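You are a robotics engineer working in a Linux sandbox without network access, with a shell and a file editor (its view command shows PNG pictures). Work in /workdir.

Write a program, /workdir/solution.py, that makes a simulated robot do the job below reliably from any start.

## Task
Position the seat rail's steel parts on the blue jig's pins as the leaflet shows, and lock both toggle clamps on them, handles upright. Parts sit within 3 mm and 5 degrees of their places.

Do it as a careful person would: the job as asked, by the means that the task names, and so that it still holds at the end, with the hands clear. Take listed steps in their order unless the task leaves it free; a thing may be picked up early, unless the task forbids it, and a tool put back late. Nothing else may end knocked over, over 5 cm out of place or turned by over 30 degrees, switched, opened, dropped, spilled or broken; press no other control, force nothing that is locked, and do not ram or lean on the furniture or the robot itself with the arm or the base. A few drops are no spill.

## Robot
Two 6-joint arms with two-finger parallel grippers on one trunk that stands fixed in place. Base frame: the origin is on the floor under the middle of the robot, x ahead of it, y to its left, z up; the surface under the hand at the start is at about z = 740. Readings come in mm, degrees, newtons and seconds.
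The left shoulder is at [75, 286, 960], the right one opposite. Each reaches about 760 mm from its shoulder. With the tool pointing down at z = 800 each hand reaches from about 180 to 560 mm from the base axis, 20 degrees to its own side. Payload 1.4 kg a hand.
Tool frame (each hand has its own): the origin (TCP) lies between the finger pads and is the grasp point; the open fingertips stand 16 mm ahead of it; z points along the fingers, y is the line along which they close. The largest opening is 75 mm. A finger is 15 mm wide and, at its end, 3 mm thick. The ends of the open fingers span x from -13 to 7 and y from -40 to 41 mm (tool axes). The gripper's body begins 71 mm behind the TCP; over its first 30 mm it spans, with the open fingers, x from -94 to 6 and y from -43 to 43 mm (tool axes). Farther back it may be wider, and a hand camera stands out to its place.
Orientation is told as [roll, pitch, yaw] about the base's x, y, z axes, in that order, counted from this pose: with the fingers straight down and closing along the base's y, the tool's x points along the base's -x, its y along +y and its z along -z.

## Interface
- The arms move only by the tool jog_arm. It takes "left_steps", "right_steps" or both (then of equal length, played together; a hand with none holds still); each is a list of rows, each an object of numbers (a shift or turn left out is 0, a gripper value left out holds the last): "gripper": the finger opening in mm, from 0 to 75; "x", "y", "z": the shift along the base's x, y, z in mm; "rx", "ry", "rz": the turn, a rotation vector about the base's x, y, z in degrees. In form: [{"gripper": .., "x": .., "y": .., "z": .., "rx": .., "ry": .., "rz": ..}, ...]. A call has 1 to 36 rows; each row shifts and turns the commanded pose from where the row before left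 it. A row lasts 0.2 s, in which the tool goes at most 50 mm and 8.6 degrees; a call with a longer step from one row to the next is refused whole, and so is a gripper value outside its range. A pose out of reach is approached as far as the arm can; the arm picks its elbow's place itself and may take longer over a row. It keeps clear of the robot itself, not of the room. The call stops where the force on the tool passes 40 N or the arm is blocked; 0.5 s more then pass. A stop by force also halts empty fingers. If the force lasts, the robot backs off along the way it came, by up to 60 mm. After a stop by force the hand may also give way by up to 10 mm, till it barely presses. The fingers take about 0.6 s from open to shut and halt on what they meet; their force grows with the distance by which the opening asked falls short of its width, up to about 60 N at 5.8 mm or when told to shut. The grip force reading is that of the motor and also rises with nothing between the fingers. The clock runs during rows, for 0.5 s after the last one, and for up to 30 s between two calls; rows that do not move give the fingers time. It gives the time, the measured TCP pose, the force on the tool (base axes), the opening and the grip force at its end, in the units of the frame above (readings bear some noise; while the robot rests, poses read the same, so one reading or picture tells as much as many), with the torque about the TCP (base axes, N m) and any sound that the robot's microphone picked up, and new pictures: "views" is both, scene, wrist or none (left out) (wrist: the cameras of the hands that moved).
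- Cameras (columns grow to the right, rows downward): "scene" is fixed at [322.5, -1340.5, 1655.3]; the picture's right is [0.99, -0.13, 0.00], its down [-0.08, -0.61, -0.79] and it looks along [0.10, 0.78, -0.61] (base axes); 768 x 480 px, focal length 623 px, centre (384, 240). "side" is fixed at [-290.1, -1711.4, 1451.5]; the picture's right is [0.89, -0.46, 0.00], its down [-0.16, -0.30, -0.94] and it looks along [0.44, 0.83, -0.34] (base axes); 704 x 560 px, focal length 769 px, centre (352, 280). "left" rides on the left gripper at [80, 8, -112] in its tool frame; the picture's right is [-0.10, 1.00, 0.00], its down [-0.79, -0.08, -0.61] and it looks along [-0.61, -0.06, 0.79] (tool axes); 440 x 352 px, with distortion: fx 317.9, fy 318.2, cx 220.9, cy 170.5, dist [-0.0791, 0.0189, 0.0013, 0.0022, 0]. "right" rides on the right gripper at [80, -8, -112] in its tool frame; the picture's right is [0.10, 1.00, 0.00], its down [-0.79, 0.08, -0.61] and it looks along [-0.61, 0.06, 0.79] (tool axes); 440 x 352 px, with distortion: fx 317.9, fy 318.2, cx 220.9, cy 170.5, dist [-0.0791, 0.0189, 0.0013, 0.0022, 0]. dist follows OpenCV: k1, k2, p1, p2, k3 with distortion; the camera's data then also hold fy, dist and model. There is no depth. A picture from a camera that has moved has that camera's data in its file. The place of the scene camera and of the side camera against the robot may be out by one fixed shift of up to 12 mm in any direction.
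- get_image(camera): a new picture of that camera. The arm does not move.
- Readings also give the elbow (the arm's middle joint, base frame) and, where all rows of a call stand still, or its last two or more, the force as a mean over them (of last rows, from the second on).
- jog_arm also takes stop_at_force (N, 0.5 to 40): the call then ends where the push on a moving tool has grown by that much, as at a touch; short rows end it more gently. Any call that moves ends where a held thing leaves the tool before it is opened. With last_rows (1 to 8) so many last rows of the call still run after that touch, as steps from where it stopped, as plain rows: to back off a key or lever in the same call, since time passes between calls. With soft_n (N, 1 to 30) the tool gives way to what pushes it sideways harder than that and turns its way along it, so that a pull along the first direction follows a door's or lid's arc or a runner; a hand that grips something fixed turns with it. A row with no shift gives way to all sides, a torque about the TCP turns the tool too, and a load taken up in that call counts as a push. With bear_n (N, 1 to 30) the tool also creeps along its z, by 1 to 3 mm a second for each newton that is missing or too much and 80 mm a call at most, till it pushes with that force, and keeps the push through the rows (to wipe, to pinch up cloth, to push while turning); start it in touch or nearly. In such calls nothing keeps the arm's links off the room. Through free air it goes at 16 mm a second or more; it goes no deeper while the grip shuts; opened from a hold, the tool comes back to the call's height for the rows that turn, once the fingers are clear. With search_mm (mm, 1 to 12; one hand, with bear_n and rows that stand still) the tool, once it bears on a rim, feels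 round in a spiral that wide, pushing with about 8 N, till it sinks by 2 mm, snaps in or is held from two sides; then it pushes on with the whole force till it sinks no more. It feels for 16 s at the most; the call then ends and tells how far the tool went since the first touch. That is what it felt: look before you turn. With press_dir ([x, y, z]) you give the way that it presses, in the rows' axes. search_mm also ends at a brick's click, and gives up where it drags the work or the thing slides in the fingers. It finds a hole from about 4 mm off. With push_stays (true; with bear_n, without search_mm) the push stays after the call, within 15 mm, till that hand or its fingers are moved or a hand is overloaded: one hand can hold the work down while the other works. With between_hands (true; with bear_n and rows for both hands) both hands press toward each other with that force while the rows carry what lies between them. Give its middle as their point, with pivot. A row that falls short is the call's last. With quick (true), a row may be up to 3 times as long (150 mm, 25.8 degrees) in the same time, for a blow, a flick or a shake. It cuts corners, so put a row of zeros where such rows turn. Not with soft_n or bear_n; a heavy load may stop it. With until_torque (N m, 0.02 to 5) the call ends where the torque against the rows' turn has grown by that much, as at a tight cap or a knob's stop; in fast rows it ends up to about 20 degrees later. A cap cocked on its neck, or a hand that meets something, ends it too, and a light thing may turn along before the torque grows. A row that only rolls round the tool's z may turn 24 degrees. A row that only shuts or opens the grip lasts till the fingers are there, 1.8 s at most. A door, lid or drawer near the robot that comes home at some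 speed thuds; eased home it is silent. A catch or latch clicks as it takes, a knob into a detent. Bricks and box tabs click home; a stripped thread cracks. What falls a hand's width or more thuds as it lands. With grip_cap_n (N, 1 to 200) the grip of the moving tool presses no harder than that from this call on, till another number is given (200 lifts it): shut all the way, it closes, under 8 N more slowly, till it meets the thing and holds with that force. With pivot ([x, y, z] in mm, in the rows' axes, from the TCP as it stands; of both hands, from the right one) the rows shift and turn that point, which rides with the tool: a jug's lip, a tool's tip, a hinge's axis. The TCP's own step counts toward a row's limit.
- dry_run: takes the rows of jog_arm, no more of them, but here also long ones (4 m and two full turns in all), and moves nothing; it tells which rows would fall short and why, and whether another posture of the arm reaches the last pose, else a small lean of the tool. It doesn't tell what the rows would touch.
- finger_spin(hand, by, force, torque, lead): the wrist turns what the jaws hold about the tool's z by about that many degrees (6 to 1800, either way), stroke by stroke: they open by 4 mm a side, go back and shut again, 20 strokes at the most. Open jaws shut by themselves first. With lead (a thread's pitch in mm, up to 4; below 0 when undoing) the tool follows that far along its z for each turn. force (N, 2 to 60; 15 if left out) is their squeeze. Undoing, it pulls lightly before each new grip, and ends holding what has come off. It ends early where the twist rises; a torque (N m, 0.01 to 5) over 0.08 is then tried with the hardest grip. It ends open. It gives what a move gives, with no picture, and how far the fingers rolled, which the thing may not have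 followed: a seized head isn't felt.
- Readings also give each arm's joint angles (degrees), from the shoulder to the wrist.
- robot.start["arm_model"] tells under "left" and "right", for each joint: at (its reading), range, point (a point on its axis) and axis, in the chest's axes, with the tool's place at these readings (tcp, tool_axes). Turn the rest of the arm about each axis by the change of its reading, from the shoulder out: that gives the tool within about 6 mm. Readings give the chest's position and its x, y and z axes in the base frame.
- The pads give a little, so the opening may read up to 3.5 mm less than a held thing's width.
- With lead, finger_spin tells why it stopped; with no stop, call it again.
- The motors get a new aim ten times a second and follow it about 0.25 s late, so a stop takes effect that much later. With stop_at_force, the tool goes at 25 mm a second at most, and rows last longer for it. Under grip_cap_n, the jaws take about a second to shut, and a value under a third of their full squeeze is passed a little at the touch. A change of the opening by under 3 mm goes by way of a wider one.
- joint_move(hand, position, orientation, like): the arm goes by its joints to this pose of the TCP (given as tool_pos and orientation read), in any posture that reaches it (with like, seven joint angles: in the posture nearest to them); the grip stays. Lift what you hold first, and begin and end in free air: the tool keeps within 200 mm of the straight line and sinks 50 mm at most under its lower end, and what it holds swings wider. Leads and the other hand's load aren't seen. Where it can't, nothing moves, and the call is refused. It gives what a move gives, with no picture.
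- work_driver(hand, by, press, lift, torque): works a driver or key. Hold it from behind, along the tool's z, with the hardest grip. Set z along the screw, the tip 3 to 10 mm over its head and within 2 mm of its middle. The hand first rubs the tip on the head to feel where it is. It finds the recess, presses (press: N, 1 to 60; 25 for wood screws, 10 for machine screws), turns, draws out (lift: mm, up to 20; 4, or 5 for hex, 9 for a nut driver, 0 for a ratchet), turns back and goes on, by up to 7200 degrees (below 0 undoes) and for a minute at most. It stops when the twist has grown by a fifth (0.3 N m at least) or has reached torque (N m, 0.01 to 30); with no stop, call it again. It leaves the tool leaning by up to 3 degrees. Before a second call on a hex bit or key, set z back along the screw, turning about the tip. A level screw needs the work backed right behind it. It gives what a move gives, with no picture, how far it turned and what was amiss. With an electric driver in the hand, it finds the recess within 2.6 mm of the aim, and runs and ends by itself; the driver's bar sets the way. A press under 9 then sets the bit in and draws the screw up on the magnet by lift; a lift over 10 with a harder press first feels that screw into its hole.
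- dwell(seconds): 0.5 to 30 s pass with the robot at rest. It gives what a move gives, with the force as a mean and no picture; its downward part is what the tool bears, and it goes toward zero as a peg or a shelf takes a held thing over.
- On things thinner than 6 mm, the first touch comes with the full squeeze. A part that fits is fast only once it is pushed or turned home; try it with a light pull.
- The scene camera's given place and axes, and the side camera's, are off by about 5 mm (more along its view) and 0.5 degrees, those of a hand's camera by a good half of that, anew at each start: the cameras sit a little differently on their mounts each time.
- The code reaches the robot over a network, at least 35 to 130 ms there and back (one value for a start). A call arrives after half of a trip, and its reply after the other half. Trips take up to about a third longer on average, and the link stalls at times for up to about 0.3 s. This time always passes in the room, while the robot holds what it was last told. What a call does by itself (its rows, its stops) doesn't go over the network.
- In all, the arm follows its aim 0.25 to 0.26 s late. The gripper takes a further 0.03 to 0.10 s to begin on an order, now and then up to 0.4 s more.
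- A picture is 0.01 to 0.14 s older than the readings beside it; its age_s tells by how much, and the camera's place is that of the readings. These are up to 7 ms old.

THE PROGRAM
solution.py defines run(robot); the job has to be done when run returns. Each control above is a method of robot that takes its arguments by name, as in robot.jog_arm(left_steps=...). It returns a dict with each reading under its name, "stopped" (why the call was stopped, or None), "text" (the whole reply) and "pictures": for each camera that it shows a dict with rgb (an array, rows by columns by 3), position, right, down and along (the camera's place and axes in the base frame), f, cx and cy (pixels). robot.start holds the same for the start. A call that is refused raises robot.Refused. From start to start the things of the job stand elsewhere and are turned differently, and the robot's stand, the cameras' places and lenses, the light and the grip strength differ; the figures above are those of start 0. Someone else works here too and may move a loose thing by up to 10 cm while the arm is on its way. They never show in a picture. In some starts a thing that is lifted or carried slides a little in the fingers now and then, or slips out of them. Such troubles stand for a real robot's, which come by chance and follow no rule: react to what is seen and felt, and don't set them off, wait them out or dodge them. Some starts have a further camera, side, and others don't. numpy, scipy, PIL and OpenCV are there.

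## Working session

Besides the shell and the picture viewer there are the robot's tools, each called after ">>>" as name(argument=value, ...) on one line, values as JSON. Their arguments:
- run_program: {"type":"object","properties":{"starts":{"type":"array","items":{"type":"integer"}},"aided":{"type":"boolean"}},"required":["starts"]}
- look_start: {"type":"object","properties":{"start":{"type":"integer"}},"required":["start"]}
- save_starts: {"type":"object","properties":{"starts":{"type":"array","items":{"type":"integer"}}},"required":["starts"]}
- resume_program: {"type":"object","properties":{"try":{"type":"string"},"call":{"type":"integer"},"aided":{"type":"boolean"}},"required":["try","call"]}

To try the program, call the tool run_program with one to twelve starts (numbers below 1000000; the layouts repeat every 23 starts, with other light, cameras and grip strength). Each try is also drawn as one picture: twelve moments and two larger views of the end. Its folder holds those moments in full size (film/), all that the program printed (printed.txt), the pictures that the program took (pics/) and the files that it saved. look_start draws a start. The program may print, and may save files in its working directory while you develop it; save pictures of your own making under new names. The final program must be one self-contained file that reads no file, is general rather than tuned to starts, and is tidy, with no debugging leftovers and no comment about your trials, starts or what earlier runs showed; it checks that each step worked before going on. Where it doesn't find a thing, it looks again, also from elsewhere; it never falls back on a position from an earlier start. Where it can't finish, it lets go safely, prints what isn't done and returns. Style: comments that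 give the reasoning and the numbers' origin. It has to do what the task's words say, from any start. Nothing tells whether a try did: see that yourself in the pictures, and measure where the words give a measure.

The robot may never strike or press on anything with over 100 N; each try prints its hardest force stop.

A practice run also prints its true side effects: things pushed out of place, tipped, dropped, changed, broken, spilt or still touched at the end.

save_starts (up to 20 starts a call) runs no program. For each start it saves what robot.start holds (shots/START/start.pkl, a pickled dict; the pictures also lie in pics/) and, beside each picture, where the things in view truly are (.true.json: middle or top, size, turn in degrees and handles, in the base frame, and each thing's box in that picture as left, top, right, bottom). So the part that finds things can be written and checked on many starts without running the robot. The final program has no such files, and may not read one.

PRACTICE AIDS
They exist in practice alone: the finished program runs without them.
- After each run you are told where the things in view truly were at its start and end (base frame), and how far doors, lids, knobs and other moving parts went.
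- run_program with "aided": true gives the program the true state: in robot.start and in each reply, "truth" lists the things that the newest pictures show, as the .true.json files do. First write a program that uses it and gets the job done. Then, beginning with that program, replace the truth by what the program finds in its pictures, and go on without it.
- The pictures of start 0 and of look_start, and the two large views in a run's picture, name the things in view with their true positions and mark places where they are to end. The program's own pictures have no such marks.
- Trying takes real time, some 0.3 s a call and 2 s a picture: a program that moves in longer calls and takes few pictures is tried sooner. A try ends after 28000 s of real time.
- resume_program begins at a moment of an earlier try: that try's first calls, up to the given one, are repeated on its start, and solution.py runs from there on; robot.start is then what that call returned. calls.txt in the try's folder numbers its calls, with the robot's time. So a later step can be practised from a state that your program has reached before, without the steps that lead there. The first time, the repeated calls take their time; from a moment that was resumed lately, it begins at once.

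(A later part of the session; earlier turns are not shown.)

```bash
cd /workdir; cat src/p7*; 
```

```text
# ------------------------------------------------------------------------------ room

class Place:
    """Where a part is to go: on the jig, with its pins' tips standing that far through it, or on the table."""

    def __init__(self, T, jig=None, through=0.0):
        self.pose, self.jig, self.through = T, jig, through


class Room:
    """The things of the job: finds them, keeps track of them and tells how near an arm comes to them."""

    # The table in front of the robot's shelf, as far as the arms could reach.
    CELLS = np.array([(x, y, TABLE_Z) for x in range(170, 840, 20) for y in range(-760, 761, 20)])
    ZONE = Body([box(160, 850, -770, 770, TABLE_Z, TABLE_Z + 40)])
    NEAR = 500.0  # a hand's camera tells the small parts apart up to this distance
    SLID = np.array([4, 1.5, 4, 4, 8, 4])  # how far a part may slide in the fingers between two looks

    def __init__(self, robot, arms):
        self.robot, self.arms = robot, arms
        self.belief = Belief({hand: arm.q for hand, arm in arms.items()})
        self.jig, self.leaflet, self.clamps = Thing(JIG), Thing(LEAFLET), [Thing(CLAMP), Thing(CLAMP)]
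        self.parts = [Thing(kind) for kind, places in STEPS for _ in places]
        self.unseen = np.ones(len(self.CELLS))  # how likely each cell is to hold a missing thing
        self.ground = np.zeros((2, 2))  # a rectangle that is sure to be table, as two corners in the jig's frame
        self.places = {kind: [Place(pose(rz(turn), (0, y, z)), self.jig, tip - z - kind.holes[0, 2]) for y, z, turn, tip in spots]
                       for kind, spots in STEPS}
        self.loaded = {}  # each part that has been seen to sit on the jig, and its place
        self.jig_views = dict.fromkeys(HANDS, 0)
        self.lenses = {hand: View(hand, robot.start["pictures"][hand]) for hand in HANDS}  # for planning views
        for view in self.lenses.values():
            self.mask_hand(view)

    def place(self, thing):
        return self.belief.place(thing)

    def angle(self, clamp, axle):
        """How far a clamp's handle is from upright."""
        up = (inv(self.place(self.jig) @ axle) @ self.place(clamp))[:3, 2]
        return math.degrees(math.atan2(up[1], up[2]))

    def missing(self):
        return [thing for thing in [self.jig, self.leaflet] + self.parts if not thing.known]

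    def held(self, hand):
        return next((part for part in self.parts if part.known and part.parent == hand), None)

    def lose(self, thing):
        """A thing isn't where it was. It was moved by 100 mm at most, or fell not much farther."""
        distance = np.linalg.norm(self.CELLS[:, :2] - self.place(thing)[:2, 3], axis=1)
        self.unseen = (self.unseen if self.missing() else 0) + 0.02 + np.exp(-0.5 * (distance / 90) ** 2)
        thing.known, thing.parent, thing.sightings = False, None, 0

    def vacant(self, kind):
        return [place for place in self.places[kind] if place not in self.loaded.values()]

    def loose(self):
        return [part for part in self.parts if part.known and part.parent is None]

    def note_ground(self):
        """The jig is bolted square to the table, so the table spans at least the things on it."""
        for thing in [self.jig, self.leaflet] + self.loose():
            points = np.vstack([self.ground, carry(inv(self.place(self.jig)) @ self.place(thing), thing.kind.skin)[:, :2]])
            self.ground = np.array([points.min(0), points.max(0)])

    def solids(self, skip=()):
        """Each known obstacle's body and pose."""
        things = [self.jig, self.leaflet] + self.clamps + self.parts
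        feet = [(CLAMP_FOOT, self.place(self.jig) @ axle) for axle in CLAMP_AXLES if self.jig.known]
        return [(thing.kind.body, self.place(thing)) for thing in things if thing.known and thing not in skip] + feet

    def arm_cloud(self, hand):
        return np.vstack([carry_balls(self.belief.tool(hand), hand_balls(self.arms[hand].gap)), link_balls(hand, self.arms[hand].q)])

    def look(self, camera, doubts={}):
        """Take a picture and learn from it all that it shows. doubts: how far some things may be off."""
        picture = self.robot.get_image(camera=camera)["pictures"][camera]
        if camera not in self.belief.mounts:
            self.belief.add_camera(camera, picture)
        view = View(camera, picture)
        self.mask_robot(view)
        # The jig comes first: it tells the most about where the camera is.
        things = [self.jig] + self.parts + self.clamps + [self.leaflet]
        for thing in things:
            thing.fit = None
            if thing.known:
                self.track(view, thing, doubts.get(thing))
        if self.missing():
            self.search(view)
        if camera in HANDS and self.jig.fit:
            self.jig_views[camera] += self.jig.fit.share > 0.3
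        return view

    def mask_hand(self, view):
        hand, belief, gap = view.camera, self.belief, self.arms[view.camera].gap
        if gap > 60 and not self.held(hand):  # the open fingers tell how the camera sits on the hand
            fit = belief.sight(view, hand, Fingers(hand, gap))
            if fit and fit.quality > 0.5:
                belief.learn(hand, hand, fit)
        rack = box(-30, 8, -gap / 2 - 27, 33 - gap / 2, -70, -58) * (1, SIDE[hand], 1)
        gripper = Body([V for solid in FINGER for V in finger_pair(solid, gap)] + [rack, box(-94, 3, -60, 60, -101, -66)])
        view.mask |= view.outline(gripper, inv(belief.camera(hand)) @ belief.tool(hand), 3)
        view.mask[300:] = 1  # the gripper's body

    def mask_robot(self, view):
        camera, belief = view.camera, self.belief
        if camera in HANDS:
            self.mask_hand(view)
        C = inv(belief.camera(camera))
        view.mask |= view.outline(SHELF, C, 4)
        for hand in HANDS:
            cloud = link_balls(hand, belief.q[hand])[:12] if hand == camera else self.arm_cloud(hand)
            view.cover(carry_balls(C, cloud))
        view.edge_maps = {}

    def blockers(self, camera, thing):
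        """The other bodies that may stand between a camera and a thing, in the camera's frame."""
        C = inv(self.belief.camera(camera))
        aim, found = carry(C @ self.place(thing), thing.kind.body.middle), []
        for body, T in self.solids(skip=[thing]):
            middle = carry(C @ T, body.middle)
            nearest = aim * np.clip(middle @ aim / (aim @ aim), 0, 1)
            if np.linalg.norm(middle - nearest) < body.radius + thing.kind.body.radius:
                found.append((body, C @ T))
        return found

    def screened(self, hand, thing):
        """Whether other things, such as a clamp's handle, hide most of a thing from a hand's camera."""
        T = inv(self.belief.camera(hand)) @ self.place(thing)
        return thing.known and Trace(self.lenses[hand], thing.kind, T, self.blockers(hand, thing)).share < 0.5

    def track(self, view, thing, doubt):
        """Fit a known thing. A loose one that should be in plain view and isn't is lost."""
        belief, kind = self.belief, thing.kind
        points = carry(inv(belief.camera(view.camera)) @ self.place(thing), kind.skin)
        shown, distance = view.shows(points).mean(), np.linalg.norm(points.mean(0))
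        if shown == 0 or (kind.body.radius * view.focal[0] / distance < 7):  # too small to be fitted
            return
        blockers = self.blockers(view.camera, thing)
        fit = belief.sight(view, thing, kind, blockers)
        loose = thing in self.parts and thing.parent is None
        if doubt is None and (loose or thing.parent == view.camera):
            doubt = kind.spread if loose else self.SLID
        if doubt is not None:
            other = belief.sight(view, thing, kind, blockers, doubt)
            # The freer fit has to be clearly better, and not just by bringing more of the wire into view.
            if other and other.good and not (fit and fit.good and (other.score < 1.1 * fit.score + 2 or other.quality < 1.08 * fit.quality)):
                fit = other
        plain = bool(fit) and fit.share > 0.6 and distance < self.NEAR
        if fit and fit.good:
            belief.learn(view.camera, thing, fit)
            thing.fit, thing.sightings = fit, thing.sightings + plain
        elif loose and plain:
            self.lose(thing)

    def search(self, view):
        """Look for the missing things in what is left of a picture."""
        belief, camera = self.belief, view.camera
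        cells = carry(inv(belief.camera(camera)), self.CELLS)
        if view.shows(cells).sum() < 20:
            return
        colours = view.colours(view.project(cells[view.shows(cells)]))
        # Big things first, so that their holes and corners aren't taken for small ones.
        for kinds in ([JIG], [LEAFLET], [CHANNEL, PANEL], [SEAT, BELT, BULKHEAD], [NUT]):
            if kinds[0].body.radius < 100 and not (camera in HANDS and self.jig.known):
                break  # the room's camera is too far off to tell the small parts apart
            missing = {thing.kind: thing for thing in self.missing() if thing.kind in kinds}
            hidden = self.hidden(view) if missing else None
            finds = [find for thing in missing.values() for find in self.candidates(view, thing, colours, hidden)]
            taken = []
            for _, kind, T in sorted(finds, key=lambda find: -find[0]):
                thing = next((thing for thing in self.missing() if thing.kind is kind), None)
                if thing and all(kind.body.distance(carry(inv(T), spots)).min() > 0 for spots in taken):
                    belief.put(thing, T, kind.spread)
                    self.track(view, thing, None)
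                    thing.known = thing.fit is not None
                taken.append(carry(T, kind.skin))
            if kinds == [JIG] and missing and self.jig.known:
                for clamp, axle in zip(self.clamps, CLAMP_AXLES):
                    belief.put(clamp, axle @ pose(rx(-CLAMP_OPEN)), [0.3, 0.3, 0.3, 2, 0.2, 0.2], parent=self.jig)
        self.rule_out(view, colours)

    def rule_out(self, view, colours):
        """Bare table holds no missing thing. A small spot on it that is too far off to be told is worth a visit."""
        cells, hidden = carry(inv(self.belief.camera(view.camera)), self.CELLS), self.hidden(view)
        pixels, distance, shown = view.project(cells), np.linalg.norm(cells, axis=1), view.shows(cells)
        _, blobs, stats, _ = cv2.connectedComponentsWithStats(((colours["bare"] < 0.5) & ~hidden).astype(np.uint8))
        size = np.sqrt(stats[blobs, cv2.CC_STAT_AREA]) * (blobs > 0) * np.median(distance[shown]) / view.focal[0]
        spot, patch = (view.sample(cv2.dilate(area.astype(np.uint8), np.ones((11, 11), np.uint8)), pixels) > 0
                       for area in ((size > 10) & (size < 80), size >= 80))
        self.unseen *= np.select([~shown, spot & (distance > self.NEAR), spot | patch, view.sample(hidden, pixels)], [1, 8, 0.3, 0.7], 0.1)
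        self.unseen = self.unseen.clip(1e-4, 30)

    def hidden(self, view):
        """The pixels that the robot and the known things take up."""
        C = inv(self.belief.camera(view.camera))
        return view.mask + sum(view.outline(body, C @ T, 2) for body, T in self.solids()) > 0

    def candidates(self, view, thing, colours, hidden):
        """Places in a picture where both the edges and the colours are those of a thing: (score, kind, pose)."""
        belief, camera, kind = self.belief, view.camera, thing.kind
        C = belief.camera(camera)
        zone = view.outline(self.ZONE, inv(C), 0) if kind is not LEAFLET else 1
        marked, bare = np.where(hidden, 0.3, colours[kind.colour] * zone), np.where(hidden, 0.6, colours["bare"])
        finds = []
        for T in propose(view, C, kind, marked, bare):
            if (kind.body.radius < 100 and apart(T, C) > 1.1 * self.NEAR) or (kind is LEAFLET and T[:2, 0] @ T[:2, 3] < 0):
                continue  # too far to be told apart, or a leaflet that faces away from the robot
            belief.put(thing, T, kind.spread)
            fit = belief.sight(view, thing, kind, self.blockers(camera, thing))
            if fit and fit.good and kind is JIG:  # only its label tells its two ends apart
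                belief.put(thing, C @ fit.pose @ pose(rz(180)), kind.spread)
                fit = max(fit, belief.sight(view, thing, kind) or fit, key=lambda fit: fit.score)
            thing.known = False
            if fit and fit.quality > 0.55 and fit.share > (0.7 if thing in self.parts else 0.4):
                inside, around = (view.project(carry(fit.pose, spots)) for spots in (kind.marks, kind.fringe))
                if view.sample(marked, inside).mean() * view.sample(bare, around).mean() > 0.25:
                    found = C @ fit.pose
                    finds.append((fit.score * fit.quality, kind, lying(*found[:2, 3], math.degrees(math.atan2(found[1, 0], found[0, 0])))))
        return finds
```

```bash
cd /workdir; sed -n 1,330p src/p9*
```

```text
# ------------------------------------------------------------------------------- job

class Job:
    """The steps of the leaflet. One arm works at a time; the other waits drawn in, at its own side."""

    PATIENCE = 16  # moves and setbacks that one step of the leaflet may take
    ON_PINS, SET_DOWN = (0.5, 0.5, 0.3, 0.3, 0.3, 1.5), (2, 2, 0.3, 0.1, 0.1, 2)  # how far off a part may be when let go

    def __init__(self, robot):
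        self.arms = {hand: Arm(robot, hand) for hand in HANDS}
        self.room = Room(robot, self.arms)
        self.belief, self.planner = self.room.belief, Planner(self.room)
        self.cameras = [camera for camera in robot.start["pictures"] if camera not in HANDS]
        self.way_out = {}  # for a hand that is down among the things, the pose to back off to
        self.locked = []
        for arm in self.arms.values():
            arm.on_move = self.belief.moved

    # ---- moving

    def margin(self, hand):
        """Room to keep on the way. An arm is some 30 mm off until the jig has been seen from it."""
        return 18.0 if self.room.jig_views[hand] >= 2 else 45.0

    def travel(self, hand, goal, gap=None):
        """Go to these joint angles round all obstacles."""
        arm, part = self.arms[hand], self.room.held(hand)
        cloud = hand_balls(max(arm.gap, gap or 0))
        if part:
            cloud = np.vstack([cloud, balls(carry(inv(self.belief.tool(hand)) @ self.room.place(part), part.kind.skin), 0)])
        margin = self.margin(hand)
        path = Space(self.room, hand, plan=False).route(goal, cloud, margin)
        if path is None:
            raise Setback(f"the {hand} arm has no clear way")
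        self.way_out.pop(hand, None)
        # The slower the arm goes, the closer it keeps to its way.
        arm.glide([(q, (0.7 if part else 1.0) * np.interp(spare, (margin - 14, margin), (0.4, 1))) for q, spare in path], gap)
        if np.abs(arm.q - goal).max() > 5:
            raise Setback(f"the {hand} arm didn't get where it was sent")

    def park(self, hand):
        if np.abs(self.arms[hand].q - Space.PARKED).max() > 5:
            self.travel(hand, Space.PARKED, 75)

    def use(self, hand):
        self.park(HANDS[hand == HANDS[0]])

    def miss(self, hand, aim, spots):
        """How far some spots of the tool frame are from where the aim puts them: across, and too high."""
        error = carry(self.belief.tool(hand), spots) - carry(aim, spots)
        return np.linalg.norm(error[:, :2], axis=1).max(), error[:, 2].mean()

    def slide(self, hand, aim):
        """Go straight and slowly, in pieces short enough for the joints' arcs not to matter."""
        start = self.belief.tool(hand)
        step = untwist(inv(start) @ aim)
        pieces = int(np.linalg.norm(step[:3]) / 28) + 1
        path = [self.belief.joints(hand, start @ twist(step * (k + 1) / pieces)) for k in range(pieces)]
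        self.arms[hand].glide([(q.clip(JOINT_MIN - 2, JOINT_MAX + 2), 0.3) for q in path])

    def creep(self, hand, aim):
        """Go straight in short steps that leave no force behind, so that a part on its pins doesn't jam."""
        start = self.belief.tool(hand)
        step = untwist(inv(start) @ aim)
        for share in np.linspace(0, 1, int(np.linalg.norm(step[:3]) / 10) + 2)[1:]:
            self.arms[hand].nudge(self.belief.joints(hand, start @ twist(step * share)).clip(JOINT_MIN - 2, JOINT_MAX + 2))

    def settle(self, hand, aim, spots, tolerances, free=True):
        """Shake the arm until the spots are near their aim, across and in height. free: whether it is sure to touch nothing."""
        arm = self.arms[hand]
        if free:
            arm.anchor()
        for leniency in (1.0, 1.2, 1.4, 1.6, 1.8, 1.8, 1.8):
            arm.home_in(self.belief.joints(hand, aim)) if free else arm.nudge(self.belief.joints(hand, aim), shake=True)
            if np.all(np.abs(self.miss(hand, aim, spots)) < leniency * np.array(tolerances)):
                return
        raise Setback(f"the {hand} arm won't come to rest at its aim")

    def press(self, hand, aim, spots, tolerance):
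        """Go down to an aim and tell how far above it the arm stays. Only a near miss gets a push, of some 1 N a mm."""
        for push in (0, 2, 4, 6):
            self.arms[hand].nudge(self.belief.joints(hand, shift(z=-push) @ aim), shake=True)
            high = self.miss(hand, aim, spots)[1]
            if high < tolerance or (push and high > 5.5):
                break
        return high

    def look_at(self, hand, thing, R, distance, doubt=None):
        """Look at a thing from about that far along the tool's axis; from elsewhere if that doesn't show it."""
        thing.fit = None
        for tries in range(3):
            goals = list(itertools.islice(self.planner.viewpoints(hand, thing, R, distance + 30 * tries, self.margin(hand)), 1 + 8 * tries))
            if goals:
                self.travel(hand, goals[-1], 75)
                self.room.look(hand, {thing: doubt})
                if not thing.known or (thing.fit and thing.fit.share > 0.3):
                    break
        return thing.known and thing.fit is not None

    def across(self, turn=0):
        """The tool's axes for a slanting view across the rail from the robot's side, which shows heights."""
        J = self.room.place(self.room.jig)
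        return J[:3, :3] @ rz(turn + 180 * (J[0, 0] < 0)) @ ry(-20) @ DOWN

    # ---- finding

    def survey(self, needed):
        """Look round until every thing is found and each loose part has been seen plainly twice.

        The search is longer while a thing of the needed kinds is missing."""
        room = self.room
        lacking = lambda: [thing.kind.name for thing in room.missing() if thing.kind in (JIG, LEAFLET, *needed)]
        for looks in range(45):
            doubtful = [part for part in room.loose() if part.sightings < 2]
            raw = [hand for hand in HANDS if room.jig_views[hand] < 2]
            if not (room.missing() or doubtful or raw) or (looks >= 20 and not lacking()):
                break
            if looks % 10 == 0 and (looks or not room.jig.known):
                for hand in HANDS:
                    self.park(hand)
                room.unseen = np.maximum(room.unseen, 0.05)
                for camera in self.cameras:
                    if room.missing():
                        room.look(camera)
            near = lambda thing, size: np.exp(-0.5 * np.square((room.CELLS - room.place(thing)[:3, 3]) / size).sum(1))
            if room.jig.known and raw:
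                wanted, hands = near(room.jig, 60), raw[:1]
            else:
                wanted = room.unseen * bool(room.missing()) * (near(room.jig, 300) if room.jig.known else 1)
                wanted, hands = wanted + sum(near(part, 20) for part in doubtful) * max(wanted.max(), 0.01), HANDS
            for hand, goal in self.planner.lookouts(wanted, hands, max(map(self.margin, hands)) + 5)[:3]:
                try:
                    self.use(hand)
                    self.travel(hand, goal, 75)
                except Setback:
                    continue
                room.look(hand)
                break
        if lacking():
            raise LookupError("not found: " + ", ".join(lacking()))
        room.note_ground()

    # ---- loading

    def pick(self, part, hand, grip):
        room, belief, arm, kind, pinch = self.room, self.belief, self.arms[hand], part.kind, grip.pinch
        aim = lambda height=0.0: room.place(part) @ shift(*grip.way * height) @ grip.coming
        planned, tips = aim(), FINGERTIP[None]
        part.tried.append((hand, grip))
        self.use(hand)
        if not self.look_at(hand, part, planned[:3, :3], 90 + kind.body.high[2]) or apart(aim(), planned) > 20:
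            raise Setback(f"the {kind.name} isn't where it was")
        if self.planner.stance(Space(room, hand, skip=[part], slack=1.0), kind, room.place(part), grip, True) >= BLOCKED:
            raise Setback(f"the {kind.name} lies otherwise than it seemed")
        rise = self.planner.rise(kind, room.place(part))
        self.travel(hand, belief.joints(hand, aim(rise)), grip.wide)
        room.look(hand)
        if not (part.fit or room.screened(hand, part)) or apart(aim(), planned) > 20:
            raise Setback(f"the {kind.name} isn't where it was")
        self.way_out[hand] = aim(rise)
        self.settle(hand, aim(rise), tips, (2.0, 4.5))
        self.slide(hand, aim(12))
        if pinch.in_holes:  # which leave the fingers 2 mm all round, and take only their tips
            self.settle(hand, aim(10), tips, (1.2, 3.0))
        self.settle(hand, aim(), tips, (1.3, 0.9) if pinch.in_holes else (2.0, 2.3), free=False)

        # The closing jaws centre the part and square it to the pads; the rest stays as it was.
        lay, on_pins, grasp = room.place(part), part.parent is room.jig, belief.tool(hand)
        lifted = lambda height: shift(*lay[:3, :3] @ grip.way * height) @ grasp
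        in_hand = inv(grip.pose @ twist(untwist(inv(aim()) @ grasp) * (1, 0, 1, 0, 1, 0)))
        askew = 0.4 * np.abs(untwist(inv(grip.pose) @ grip.coming)[3:])  # friction may leave some of it
        # Slick pads squeeze sloping faces out of a firm grip, rough ones need it: if one force has failed, another may hold.
        arm.grip(grip.shut, (30, 22, FIRM, 17)[len(part.tried) % 4] if pinch.sloping else FIRM)
        part.grip, part.origin = grip, Place(lay)
        belief.put(part, in_hand, np.r_[1.2, 0.8, 1.2, 2 + askew], parent=hand, pivot=shift(*FINGERTIP))
        if abs(arm.gap - abs(pinch.width)) < 6:
            arm.load = kind.weight, carry(in_hand, kind.centre)
            (self.creep if on_pins else self.slide)(hand, lifted(rise))
            if self.in_fingers(part, hand) or room.screened(hand, part):
                return
            self.slide(hand, lifted(rise - 12 if on_pins else 4))
        arm.grip(grip.wide)
        belief.put(part, lay, kind.spread)
        raise Setback(f"the {kind.name} wasn't gripped well")

    def in_fingers(self, part, hand):
        """See how the part sits in the fingers: as it was, slid a little, or swung about the pads."""
        for doubt in (Room.SLID, 2.5 * Room.SLID, (6, 2, 6, 4, 30, 4)):
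            self.room.look(hand, {part: doubt})
            if part.fit:
                return True
        return False

    def put(self, part, hand, place):
        room, belief, arm, kind = self.room, self.belief, self.arms[hand], part.kind
        held = lambda: inv(belief.tool(hand)) @ room.place(part)
        aim = lambda height: shift(z=height) @ self.planner.pose_of(place) @ inv(held())
        holes = lambda: carry(held(), kind.holes)

        def check():
            if place.jig and not self.in_fingers(part, hand):
                raise Setback(f"the {kind.name} isn't seen in the fingers")
            grip = Grip(inv(held()), part.grip.pinch)
            cost = self.planner.stance(Space(room, hand, slack=2.0), kind, self.planner.pose_of(place), grip, False)
            if cost >= BLOCKED and place is not part.origin:
                raise Setback(f"the {kind.name} sits in the fingers otherwise than planned")

        rise, hover = self.planner.rise(kind, self.planner.pose_of(place)), place.through + 5
        self.travel(hand, belief.joints(hand, aim(rise)))
        if not place.jig:
            room.look(hand)
        check()
        self.way_out[hand] = aim(rise)
        self.settle(hand, aim(rise), holes(), (3.0, 4.5))
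        if place.jig:
            self.slide(hand, aim(hover + 2))
            check()
            self.settle(hand, aim(hover), holes(), (1.1, 3.0))
        else:
            self.slide(hand, aim(hover + 6))
        # Down in short steps: a part that has missed its pin holds the soft arm back.
        for height in [*np.arange(hover - 12, 3, -12), 0]:
            high = self.press(hand, aim(height), holes(), 3.5 if height else 1.0)
            if high > 4.5 and height + high > (min(10, place.through / 2) if place.jig else 10):
                raise Setback(f"the {kind.name} doesn't go down")
        arm.grip(part.grip.free)
        belief.put(part, place.pose, self.ON_PINS if place.jig else self.SET_DOWN, parent=place.jig)
        self.slide(hand, shift(z=rise) @ belief.tool(hand))

    def seated(self, part, hand, place):
        """Whether a part is seen at a place. Across the line of sight a fit is good to 1 mm, and a part that
        is 3 mm too high or 5 degrees askew shows some 2 mm off; along that line a fit tells little.

        Among the jig's many edges a fit may go astray, so one bad view can be outvoted by two good ones."""
        votes = 0
        for turn, doubt in ((0, 1), (40, 2), (-40, 2), (0, 3)):
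            self.belief.put(part, place.pose, self.ON_PINS, parent=place.jig)
            seen = self.look_at(hand, part, self.across(turn), 110, doubt * np.array([1.5, 1.5, 3, 1.5, 1.5, 4]))
            wanted, found = (carry(inv(self.belief.camera(hand)) @ T, part.kind.skin) for T in (self.planner.pose_of(place), self.room.place(part)))
            votes += 1 if seen and np.linalg.norm(np.cross(found, unit(wanted)), axis=1).mean() < 1.6 else -1
            if votes > 0:
                # The pins hold it truer than a fit tells; from now on it helps to place the cameras.
                self.belief.put(part, place.pose, [0.4, 0.4, 0.2, 0.2, 0.2, 25 / part.kind.body.radius], parent=place.jig)
                return True
            if votes < -1 and seen:
                break
        if not seen:
            self.room.lose(part)
        return False

    def place_for(self, part, kind):
        """A part that is left in the hand goes on toward its place if it is of this kind and is seen, else onto
        the table, or at worst back to where it was taken."""
        onward = part.kind is kind and self.in_fingers(part, part.parent)
        moves = self.planner.moves(part, False, aside=None if onward else np.zeros((0, 4)))
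        return moves[0][-1] if moves else part.origin

    def load(self, kind):
        """Move one part a step on: onto one of this kind's places, or on the table where that helps."""
        room = self.room
        if part := next(filter(None, map(room.held, HANDS)), None):
            hand, place = part.parent, self.place_for(part, kind)
        else:
            self.survey([kind])
            _, part, hand, grip, place = self.planner.next_move([part for part in room.parts if part.kind is kind and part not in room.loaded])
            self.pick(part, hand, grip)
        self.put(part, hand, place)
        if not place.jig:
            part.tried = []
            self.look_at(hand, part, self.belief.tool(hand)[:3, :3], 120)
        elif self.seated(part, hand, place):
            room.loaded[part] = min(room.places[kind], key=lambda other: apart(other.pose, place.pose))
        else:
            raise Setback(f"the {kind.name} doesn't sit right")

    # ---- clamping

    def upright(self, hand, clamp, axle):
        """Look at a clamp's handle, and tell whether it stands upright; its angle is seen to about 1 degree."""
        for turn, doubt in ((0, 2), (30, 8), (-30, 30)):
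            if self.look_at(hand, clamp, self.across(turn), 130, (0, 0, 0, doubt, 0, 0)):
                return abs(self.room.angle(clamp, axle)) < 2.5
        raise Setback("a clamp's handle isn't seen")

    def lock(self, clamp, axle):
        """Pinch a clamp's handle, swing it up, push it home and see that it stays there."""
        room, belief = self.room, self.belief
        hand, arc = self.planner.swing(clamp, axle)
        arm, aim = self.arms[hand], lambda angle: room.place(room.jig) @ axle @ arc(angle)
        self.use(hand)
        if not self.upright(hand, clamp, axle):
            now, tips = room.angle(clamp, axle), FINGERTIP[None]
            self.travel(hand, belief.joints(hand, aim(now) @ shift(z=-40)), HANDLE + 14)
            room.look(hand)
            self.way_out[hand] = aim(now) @ shift(z=-40)
            self.settle(hand, aim(now) @ shift(z=-40), tips, (2.5, 4.0))
            self.slide(hand, aim(now))
            self.settle(hand, aim(now), tips, (1.8, 2.5))
            arm.grip(HANDLE - 4)  # lightly, so that the handle can turn between the pads
            try:
                if arm.gap < HANDLE - 3:
                    raise Setback("the fingers missed a clamp's handle")
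                # The toggle resists over its last 8 degrees. It is home when the pinch gets no farther at about
                # upright; each degree of command beyond that presses with some 4 N.
                for angle in np.r_[np.arange(now - 8, 8, -8), np.arange(4, -9, -2)]:
                    arm.nudge(belief.joints(hand, aim(angle)))
                    pinch = carry(inv(room.place(room.jig) @ axle) @ belief.tool(hand), PINCH)
                    before, now = now, math.degrees(math.atan2(pinch[1], pinch[2]))
                    if now < 2 and now - angle > 2.5 and before - now < 0.8:
                        break
            finally:
                belief.put(clamp, axle @ pose(rx(-max(now, 0))), [0.3, 0.3, 0.3, 3, 0.2, 0.2], parent=room.jig)
                self.way_out[hand] = belief.tool(hand) @ shift(z=-40)
                arm.grip(HANDLE + 14)
            self.slide(hand, self.way_out[hand])
            if not self.upright(hand, clamp, axle):
                raise Setback("a clamp's handle isn't upright")
        self.locked.append(clamp)

    # ---- the whole

    def back_off(self):
        """After a setback, a hand that is down among the things goes out the way it came."""
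        for hand, arm in self.arms.items():
            if not self.room.held(hand):
                arm.load = None
            if hand in self.way_out and apart(self.way_out[hand], self.belief.tool(hand)) > 5:
                self.creep(hand, self.way_out[hand])
            self.way_out.pop(hand, None)
```

```bash
cd /workdir; sed -n 330,400p src/p9*; cat src/p4*; 
```

```text
    def insist(self, step, done):
        """Repeat a step until it is done, backing off after each setback."""
        troubled = False
        for _ in range(self.PATIENCE):
            try:
                if troubled:
                    troubled = False
                    self.back_off()
                step()
            except Setback as setback:
                print("Trying again:", setback)
                troubled = True
                for part in filter(None, map(self.room.held, HANDS)) if isinstance(setback, Slip) else []:
                    self.room.lose(part)
            if done():
                return
        raise TimeoutError("too many setbacks")

    def work(self):
        for kind, _ in STEPS:
            if self.room.vacant(kind):
                self.insist(lambda: self.load(kind), lambda: not self.room.vacant(kind))
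        for clamp, axle in zip(self.room.clamps, CLAMP_AXLES):
            self.insist(lambda: self.lock(clamp, axle), lambda: clamp in self.locked)

    def stand_clear(self):
        """Set down whatever is still held, and draw both arms in."""
        for part in filter(None, map(self.room.held, HANDS)):
            self.put(part, part.parent, self.place_for(part, None))
        for hand in HANDS:
            self.park(hand)

    def undone(self):
        parts = [f"{kind.name} not in place" for kind, _ in STEPS for _ in self.room.vacant(kind)]
        return parts + ["clamp not locked"] * (len(self.room.clamps) - len(self.locked))


def run(robot):
    job = Job(robot)
    resting = lambda: all(np.abs(arm.q - Space.PARKED).max() <= 5 for arm in job.arms.values())
    for task in (job.work, lambda: job.insist(job.stand_clear, resting)):
        try:
            task()
        except Exception as trouble:  # whatever stopped the work, the hands still have to let go and clear off
            print("Giving up:", trouble)
    print("Not done: " + ", ".join(job.undone()) if job.undone() else "All parts are on their pins and both clamps are locked.")
# ---------------------------------------------------------------------------- vision

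class View:
    """One picture: its lens, its edges and colours, and a mask of what the robot hides."""

    def __init__(self, camera, picture):
        self.camera, self.rgb = camera, picture["rgb"]
        self.focal = np.array([picture["f"], picture.get("fy", picture["f"])])
        self.centre = np.array([picture["cx"], picture["cy"]])
        self.dist = np.array(picture.get("dist", np.zeros(5)), float)
        self.size = np.array(self.rgb.shape[1::-1])
        self.mask = np.zeros(self.rgb.shape[:2], np.uint8)
        # In logarithms, brightness, greenness and redness don't depend on exposure or colour cast.
        smooth = cv2.GaussianBlur(self.rgb.astype(np.float32), (0, 0), 0.6)
        r, g, b = cv2.split(np.log(smooth + 3 + 0.2 * float(np.median(smooth))))
        self.tones = cv2.merge([(r + g + b) / 3, 2 * g - r - b, 1.2 * (r - b)])
        self.edge_maps = {}

    def project(self, points):
        """Pixels for points in the camera's frame."""
        depth, (k1, k2, p1, p2, _) = np.maximum(points[..., 2], 5.0), self.dist
        x, y = points[..., 0] / depth, points[..., 1] / depth
        r2 = np.minimum(x * x + y * y, 2.0)
        scale = 1 + r2 * (k1 + k2 * r2) + 2 * (p2 * x + p1 * y)
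        return np.stack([(x * scale + p2 * r2) * self.focal[0] + self.centre[0], (y * scale + p1 * r2) * self.focal[1] + self.centre[1]], -1)

    def rays(self, pixels):
        K = np.array([[self.focal[0], 0, self.centre[0]], [0, self.focal[1], self.centre[1]], [0, 0, 1]])
        x = cv2.undistortPoints(np.array(pixels, float).reshape(-1, 1, 2), K, self.dist).reshape(-1, 2)
        return np.c_[x, np.ones(len(x))]

    def sample(self, image, pixels):
        """An image's values at pixels; 0 outside it."""
        x, y = (np.floor(pixels[..., i] + 0.5).astype(int) for i in (0, 1))
        return image.take(y * self.size[0] + x, mode="clip") * ((x >= 0) & (x < self.size[0]) & (y >= 0) & (y < self.size[1]))

    def shows(self, points):
        """Whether points in the camera's frame fall on the free part of the picture."""
        return (self.sample(self.mask == 0, self.project(points))) & (points[..., 2] > 20)

    def outline(self, body, T, margin):
        """The pixels that a body at T covers, widened by a margin."""
        image = np.zeros_like(self.mask)
        for V in body.solids:
            V = carry(T, V)
            # Points between the corners cut the solid off in front of the lens and follow its distortion.
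            V = np.vstack([V + (np.roll(V, k, 0) - V) * t for k in (1, 2, 4) for t in np.linspace(0, 1, 9)])
            pixels = np.clip(self.project(V[V[:, 2] > 20]), -5000, 5000)
            if len(pixels) > 2:
                cv2.fillConvexPoly(image, cv2.convexHull(np.rint(pixels).astype(np.int32)), 1)
        return cv2.dilate(image, np.ones((2 * margin + 1,) * 2, np.uint8))

    def cover(self, cloud):
        """Mask balls in the camera's frame."""
        cloud = cloud[cloud[:, 2] > cloud[:, 3] + 20]
        for (u, v), radius in zip(self.project(cloud[:, :3]), self.focal[0] * (cloud[:, 3] + 8) / cloud[:, 2]):
            cv2.circle(self.mask, (int(u), int(v)), int(radius), 1, -1)

    def colours(self, table):
        """Maps (0 to 1) of the things' colours, told apart from the greener half of these pixels of the table."""
        tones = self.tones[tuple(np.rint(table).astype(int).clip(0, self.size - 1).T[::-1])]
        light, green, red = cv2.split(self.tones - np.median(tones[tones[:, 1] >= np.median(tones[:, 1])], axis=0))
        # Each threshold lies between the values measured on the table and on the thing.
        grey, yellow, dark = ((v / width).clip(0, 1) for v, width in ((-green - 0.12, 0.06), (red - 0.35, 0.15), (-light - 0.2, 0.2)))
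        return {"steel": grey * (1 - yellow), "dark": np.maximum(grey, 0.6 * dark) * (1 - yellow), "yellow": yellow,
                "blue": grey * ((-red - 0.07) / 0.05).clip(0, 1), "white": grey * ((light - 0.3) / 0.1).clip(0, 1),
                "bare": (1 - grey) * (1 - yellow)}

    def edge_support(self, pixels, normals, blur):
        """How much of an edge across each normal lies near each pixel, less what is usual around it."""
        if blur not in self.edge_maps:
            gx, gy = (cv2.Sobel(self.tones, cv2.CV_32F, *order) / 8 for order in ((1, 0), (0, 1)))
            xx, xy, yy = (sum(cv2.split(product)) for product in (gx * gx, gx * gy, gy * gy))
            steep = [np.sqrt(np.abs(math.cos(a) ** 2 * xx + math.sin(2 * a) * xy + math.sin(a) ** 2 * yy))
                     for a in np.arange(12) * np.pi / 12]
            maps = []
            for k in range(12):
                edge = np.maximum(steep[k] - 1.5 * steep[k - 6] - 0.005, 0) * (self.mask == 0)
                edge = cv2.GaussianBlur(edge / (edge + 0.04), (0, 0), blur)
                maps.append(np.pad((edge - 0.7 * cv2.blur(edge, (21, 21))) * (self.mask == 0), 1))
            self.edge_maps[blur] = np.array(maps)
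        k = np.rint(np.arctan2(normals[..., 1], normals[..., 0]) * 12 / np.pi).astype(int) % 12
        x, y = (np.clip(pixels[..., i] + 1.5, 0, self.size[i] + 1).astype(int) for i in (0, 1))
        return self.edge_maps[blur][k, y, x]

    def nearest_edges(self, pixels, normals, reach):
        """The distance along each normal to the best edge within reach, and its clearness (0 to 1)."""
        steps = np.arange(-reach - 1, reach + 1.1, 0.5)
        line = pixels[:, None] + steps[:, None] * normals[:, None]
        beside = normals[:, None, ::-1] * (1.2, -1.2)
        tones = sum(cv2.remap(self.tones, (line + s * beside).astype(np.float32), None, cv2.INTER_CUBIC,
                              borderMode=cv2.BORDER_REPLICATE) for s in (-1, 0, 1))
        slope = np.linalg.norm(tones[:, 2:] - tones[:, :-2], axis=2) / 3 * self.sample(self.mask == 0, line[:, 1:-1])
        before, at, after, steps = slope[:, :-2], slope[:, 1:-1], slope[:, 2:], steps[2:-2]
        peak = (at >= before) & (at > after) & (before > 0) & (after > 0) & (at > 0.012)
        merit = peak * at / (at + 0.06) * np.exp(-0.5 * (steps / (0.8 * reach)) ** 2)
        best = np.arange(len(merit)), merit.argmax(1)
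        before, at, after = before[best], at[best], after[best]
        offset = steps[best[1]] + 0.25 * (before - after) / np.minimum(before - 2 * at + after, -1e-6)
        return offset * peak[best], at ** 2 / (at ** 2 + 0.04 ** 2) * peak[best]


class Trace:
    """The samples of a thing's wire that a view shows when the thing is at T in the camera's frame."""

    def __init__(self, view, kind, T, blockers=()):
        wire, points = kind.wire, carry(T, kind.wire.points)
        to_eye = unit(inv(T)[:3, 3] - wire.points)
        a, b = (to_eye * wire.n1).sum(1), (to_eye * wire.n2).sum(1)
        facing = np.where(wire.sort == Wire.ROUND, a * b < 0, np.maximum(a, b) > 0.03)
        k = np.flatnonzero(facing & view.shows(points))
        span = wire.span[k] * np.linalg.norm(view.project(points[k] + wire.ways[k] @ T[:3, :3].T) - view.project(points[k]), axis=1)
        thin = max(1, int(2.5 / span.mean())) if len(k) else 1
        k, span = k[::thin], span[::thin] * thin
        self.share = thin * len(k) / max(facing.sum(), 1)  # how much of it isn't hidden by other things
        for body, S in [(kind.body, T), *blockers]:
            if len(k):
                clear = ~body.hides(inv(S)[:3, 3], carry(inv(S) @ T, wire.probes[k]))
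                k, span, self.share = k[clear], span[clear], self.share * (1 if S is T else clear.mean())
        self.view, self.points, self.ways = view, wire.points[k], wire.ways[k]
        # An outline or a hole counts fully for each 4 pixels; a fold is rounded and often faint.
        self.weight = np.minimum(span / 4, 1) * np.where((a * b < 0)[k] | (wire.sort[k] == Wire.DRAWN), 1.0, 0.35)

    def at(self, T):
        """Pixels, edge normals, and how the pixels move with a twist of the thing."""
        P = carry(T, self.points)
        pixels = self.view.project(P)
        normals = unit(self.view.project(P + 0.1 * self.ways @ T[:3, :3].T) - pixels)[:, ::-1] * (-1, 1)
        G = np.concatenate([np.broadcast_to(np.eye(2), (len(P), 2, 2)), -P[:, :2, None] / P[:, 2:, None]], axis=2)
        G = (G * self.view.focal[:, None] / P[:, 2:, None]) @ T[:3, :3]
        return pixels, normals, np.concatenate([G, np.radians(np.cross(self.points[:, None], G))], axis=2)


class Fit:
    """A wire drawn onto the picture's edges, from a start pose and against a prior (pose, covariance)."""

    def __init__(self, view, kind, start, prior, covariance, blockers=()):
        self.pose, self.score, self.quality, self.surprise, self.share, self.good = start, 0.0, 0.0, 0.0, 0.0, False
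        stiffness = np.linalg.inv(covariance)
        for reaches in ((4, 3, 3), (2, 2, 1.5)):
            trace = Trace(view, kind, self.pose, blockers)
            if trace.weight.sum() < 4:
                return
            for reach in reaches:
                pixels, normals, motion = trace.at(self.pose)
                offset, clearness = view.nearest_edges(pixels, normals, reach)
                J = np.einsum("ni,nij->nj", normals, motion)
                # An edge is placed to half a pixel; ones far off the wire belong to something else.
                weight = trace.weight * clearness / (1 + (offset / (0.3 * reach)) ** 2) ** 2 / 0.5 ** 2
                self.information = J.T @ (J * weight[:, None])
                pull = J.T @ (weight * offset) - stiffness @ untwist(inv(prior) @ self.pose)
                self.pose = self.pose @ twist(np.linalg.solve(self.information + stiffness, pull))
        error = untwist(inv(prior) @ self.pose)
        self.surprise, self.share = error @ stiffness @ error, trace.share
        hits = clearness * np.exp(-0.5 * (offset / 0.7) ** 2)
        self.quality = trace.weight @ hits / trace.weight.sum()
        if kind in (CHANNEL, PANEL):
            # Slid along itself, a long part still meets its long edges; only its ends and holes tell.
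            crosswise = trace.weight * unit(J[:, :3])[:, 1] ** 2
            self.quality = min(self.quality, 0.15 + (crosswise @ hits + 2 * self.quality) / (crosswise.sum() + 2))
        self.score = self.quality * trace.weight.sum()
        # True fits have edges along 55 to 85 % of the wire, false ones along less than 45 %.
        self.good = self.quality > 0.45 and self.surprise < 40


def match(view, kind, T, covariance, blockers=()):
    """The best fit of a thing within the uncertainty of its pose T in the camera; None if it is out of view."""
    trace = Trace(view, kind, T, blockers)
    if trace.weight.sum() < 6:
        return None
    few = slice(None, None, len(trace.weight) // 250 + 1)
    pixels, normals, motion, weight = (v[few] for v in (*trace.at(T), trace.weight))
    # Search along the independent ways in which the uncertainty moves the wire in the picture.
    root = np.linalg.cholesky(covariance)
    squares, ways = np.linalg.eigh(np.einsum("nij,nik->jk", motion @ root, motion @ root) / len(pixels))
    spread, ways = np.sqrt(np.maximum(squares, 1e-9)), root @ ways
    moves = (motion @ ways).reshape(-1, 6).T.astype(np.float32)
    tries = RANDOM.normal(0, 1.2, (int(np.clip(6 * np.prod(np.maximum(2 * spread, 1)), 40, 6000)), 6)) * (spread > 0.7)
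    tries[0] = 0
    for blur, stride in ((2.0, 3.0), (2.0, 2.0), (1.0, 1.2), (1.0, 0.7)):
        moved = pixels.astype(np.float32) + (tries.astype(np.float32) @ moves).reshape(len(tries), -1, 2)
        merit = view.edge_support(moved, normals, blur) @ weight / weight.sum() - 0.002 * (tries ** 2).sum(1)
        leaders, tries = [], tries[np.argsort(-merit)[:300]]
        while len(tries) and len(leaders) < 10:
            leaders.append(tries[0])
            tries = tries[np.linalg.norm((tries - tries[0]) * spread, axis=1) > 3]
        tries = np.repeat(leaders, 40, axis=0) + RANDOM.normal(0, 1, (40 * len(leaders), 6)) * np.minimum(stride / spread, 0.5)
        tries[::40] = leaders
    starts = [T @ twist(ways @ z) for z in leaders[:2]] + ([T] if spread.max() < 6 else [])
    return max((Fit(view, kind, start, T, covariance, blockers) for start in starts), key=lambda fit: fit.score - 0.3 * fit.surprise)


def propose(view, C, kind, marked, bare):
    """Poses on the table where a kind covers its colour and has bare table round it. C is the camera's pose."""
    _, blobs = cv2.connectedComponents((marked > 0.5).astype(np.uint8))
    rows, columns = np.nonzero(blobs)
    if len(rows) < 10:
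        return []
    size = np.bincount(blobs.ravel())[blobs[rows, columns]]
    chance = np.where(size < 8, 1e-9, size ** -0.6)  # a small blob gets its share of the seeds too
    rays = view.rays(np.c_[columns, rows][RANDOM.choice(len(rows), 2000, p=chance / chance.sum())]) @ C[:3, :3].T
    middle = kind.marks.mean(0) * (1, 1, 0)
    spots = C[:3, 3] + rays * (TABLE_Z + kind.marks[:, 2].mean() - C[2, 3]) / np.minimum(rays[:, 2:], -0.05)
    tries, points = np.c_[spots[:, :2], RANDOM.uniform(0, 360, len(spots))], np.vstack([kind.marks, kind.fringe]) - middle
    flat, period, reach = points[:, 0] + 1j * points[:, 1], 360 / len(kind.turns), kind.body.radius
    for stride in (1.0, 0.5, 0.25, 0.12):
        laid = (tries[:, :1] + 1j * tries[:, 1:2]) + flat * np.exp(1j * np.radians(tries[:, 2:]))
        pixels = view.project(carry(inv(C), np.stack([laid.real, laid.imag, np.broadcast_to(points[:, 2] + TABLE_Z, laid.shape)], 2)))
        merit = view.sample(marked, pixels[:, :len(kind.marks)]).mean(1) * view.sample(bare, pixels[:, len(kind.marks):]).mean(1)
        leaders = []
        while len(leaders) < 16 and merit.max() > 0.1:
            best = tries[merit.argmax()]
            leaders.append((best, merit.max()))
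            turn = np.abs((tries[:, 2] - best[2] + period / 2) % period - period / 2)
            merit[(np.linalg.norm(tries[:, :2] - best[:2], axis=1) < 0.5 * reach) & (turn < 30)] = 0
        if not leaders:
            return []
        noise = RANDOM.normal(0, stride, (40 * len(leaders), 3)) * (0.15 * reach, 0.15 * reach, 12)
        noise[::40] = 0
        tries = np.repeat([best for best, _ in leaders], 40, axis=0) + noise
    return [lying(*best) @ shift(*-middle) for best, merit in leaders if merit > max(0.3, 0.65 * leaders[0][1])]


class Fingers:
    """The outlines of the fingers that the hand camera sees, as a thing to be fitted."""

    body = Body([box(0, 1, 0, 1, -300, -299)])  # the outlines are never hidden

    def __init__(self, hand, gap):
        tip = [(6.7, 2.4, 15), (6.4, 4.25, 6), (6.2, 6.0, -3), (6.0, 7.55, -10)]
        curves = []
        for side, flank, far in ((-1, (12.0, 17.3, 21.85), (-49.7, 2.2, -30)), (1, (12.25, 17.7, 22.15), (-51.8, 3.1, -30))):
            lines = [tip + [(6.26 + 0.028 * z, y, z) for y, z in zip(flank, (-20, -32, -42))],
                     [(6.7, 0.8, 16.2), (6.7, 1.8, 16.2)], [(-7.75, -0.44, 15), far]]
            if side < 0:  # this finger carries the rack
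                lines += [[(7, -8, -61.75), (7, -27, -61.75)], [(7, -32.5, -61), (7, -32.5, -69)]]
            else:
                lines += [[(-1, 23.5, -60.3), (-25, 23.5, -60.3)]]
            curves += [((np.array(line) + (0, gap / 2, 0)) * (1, side * SIDE[hand], 1), np.array([1.0, 0, 0])) for line in lines]
        self.wire = Wire(self.body, curves, 1.2)
```

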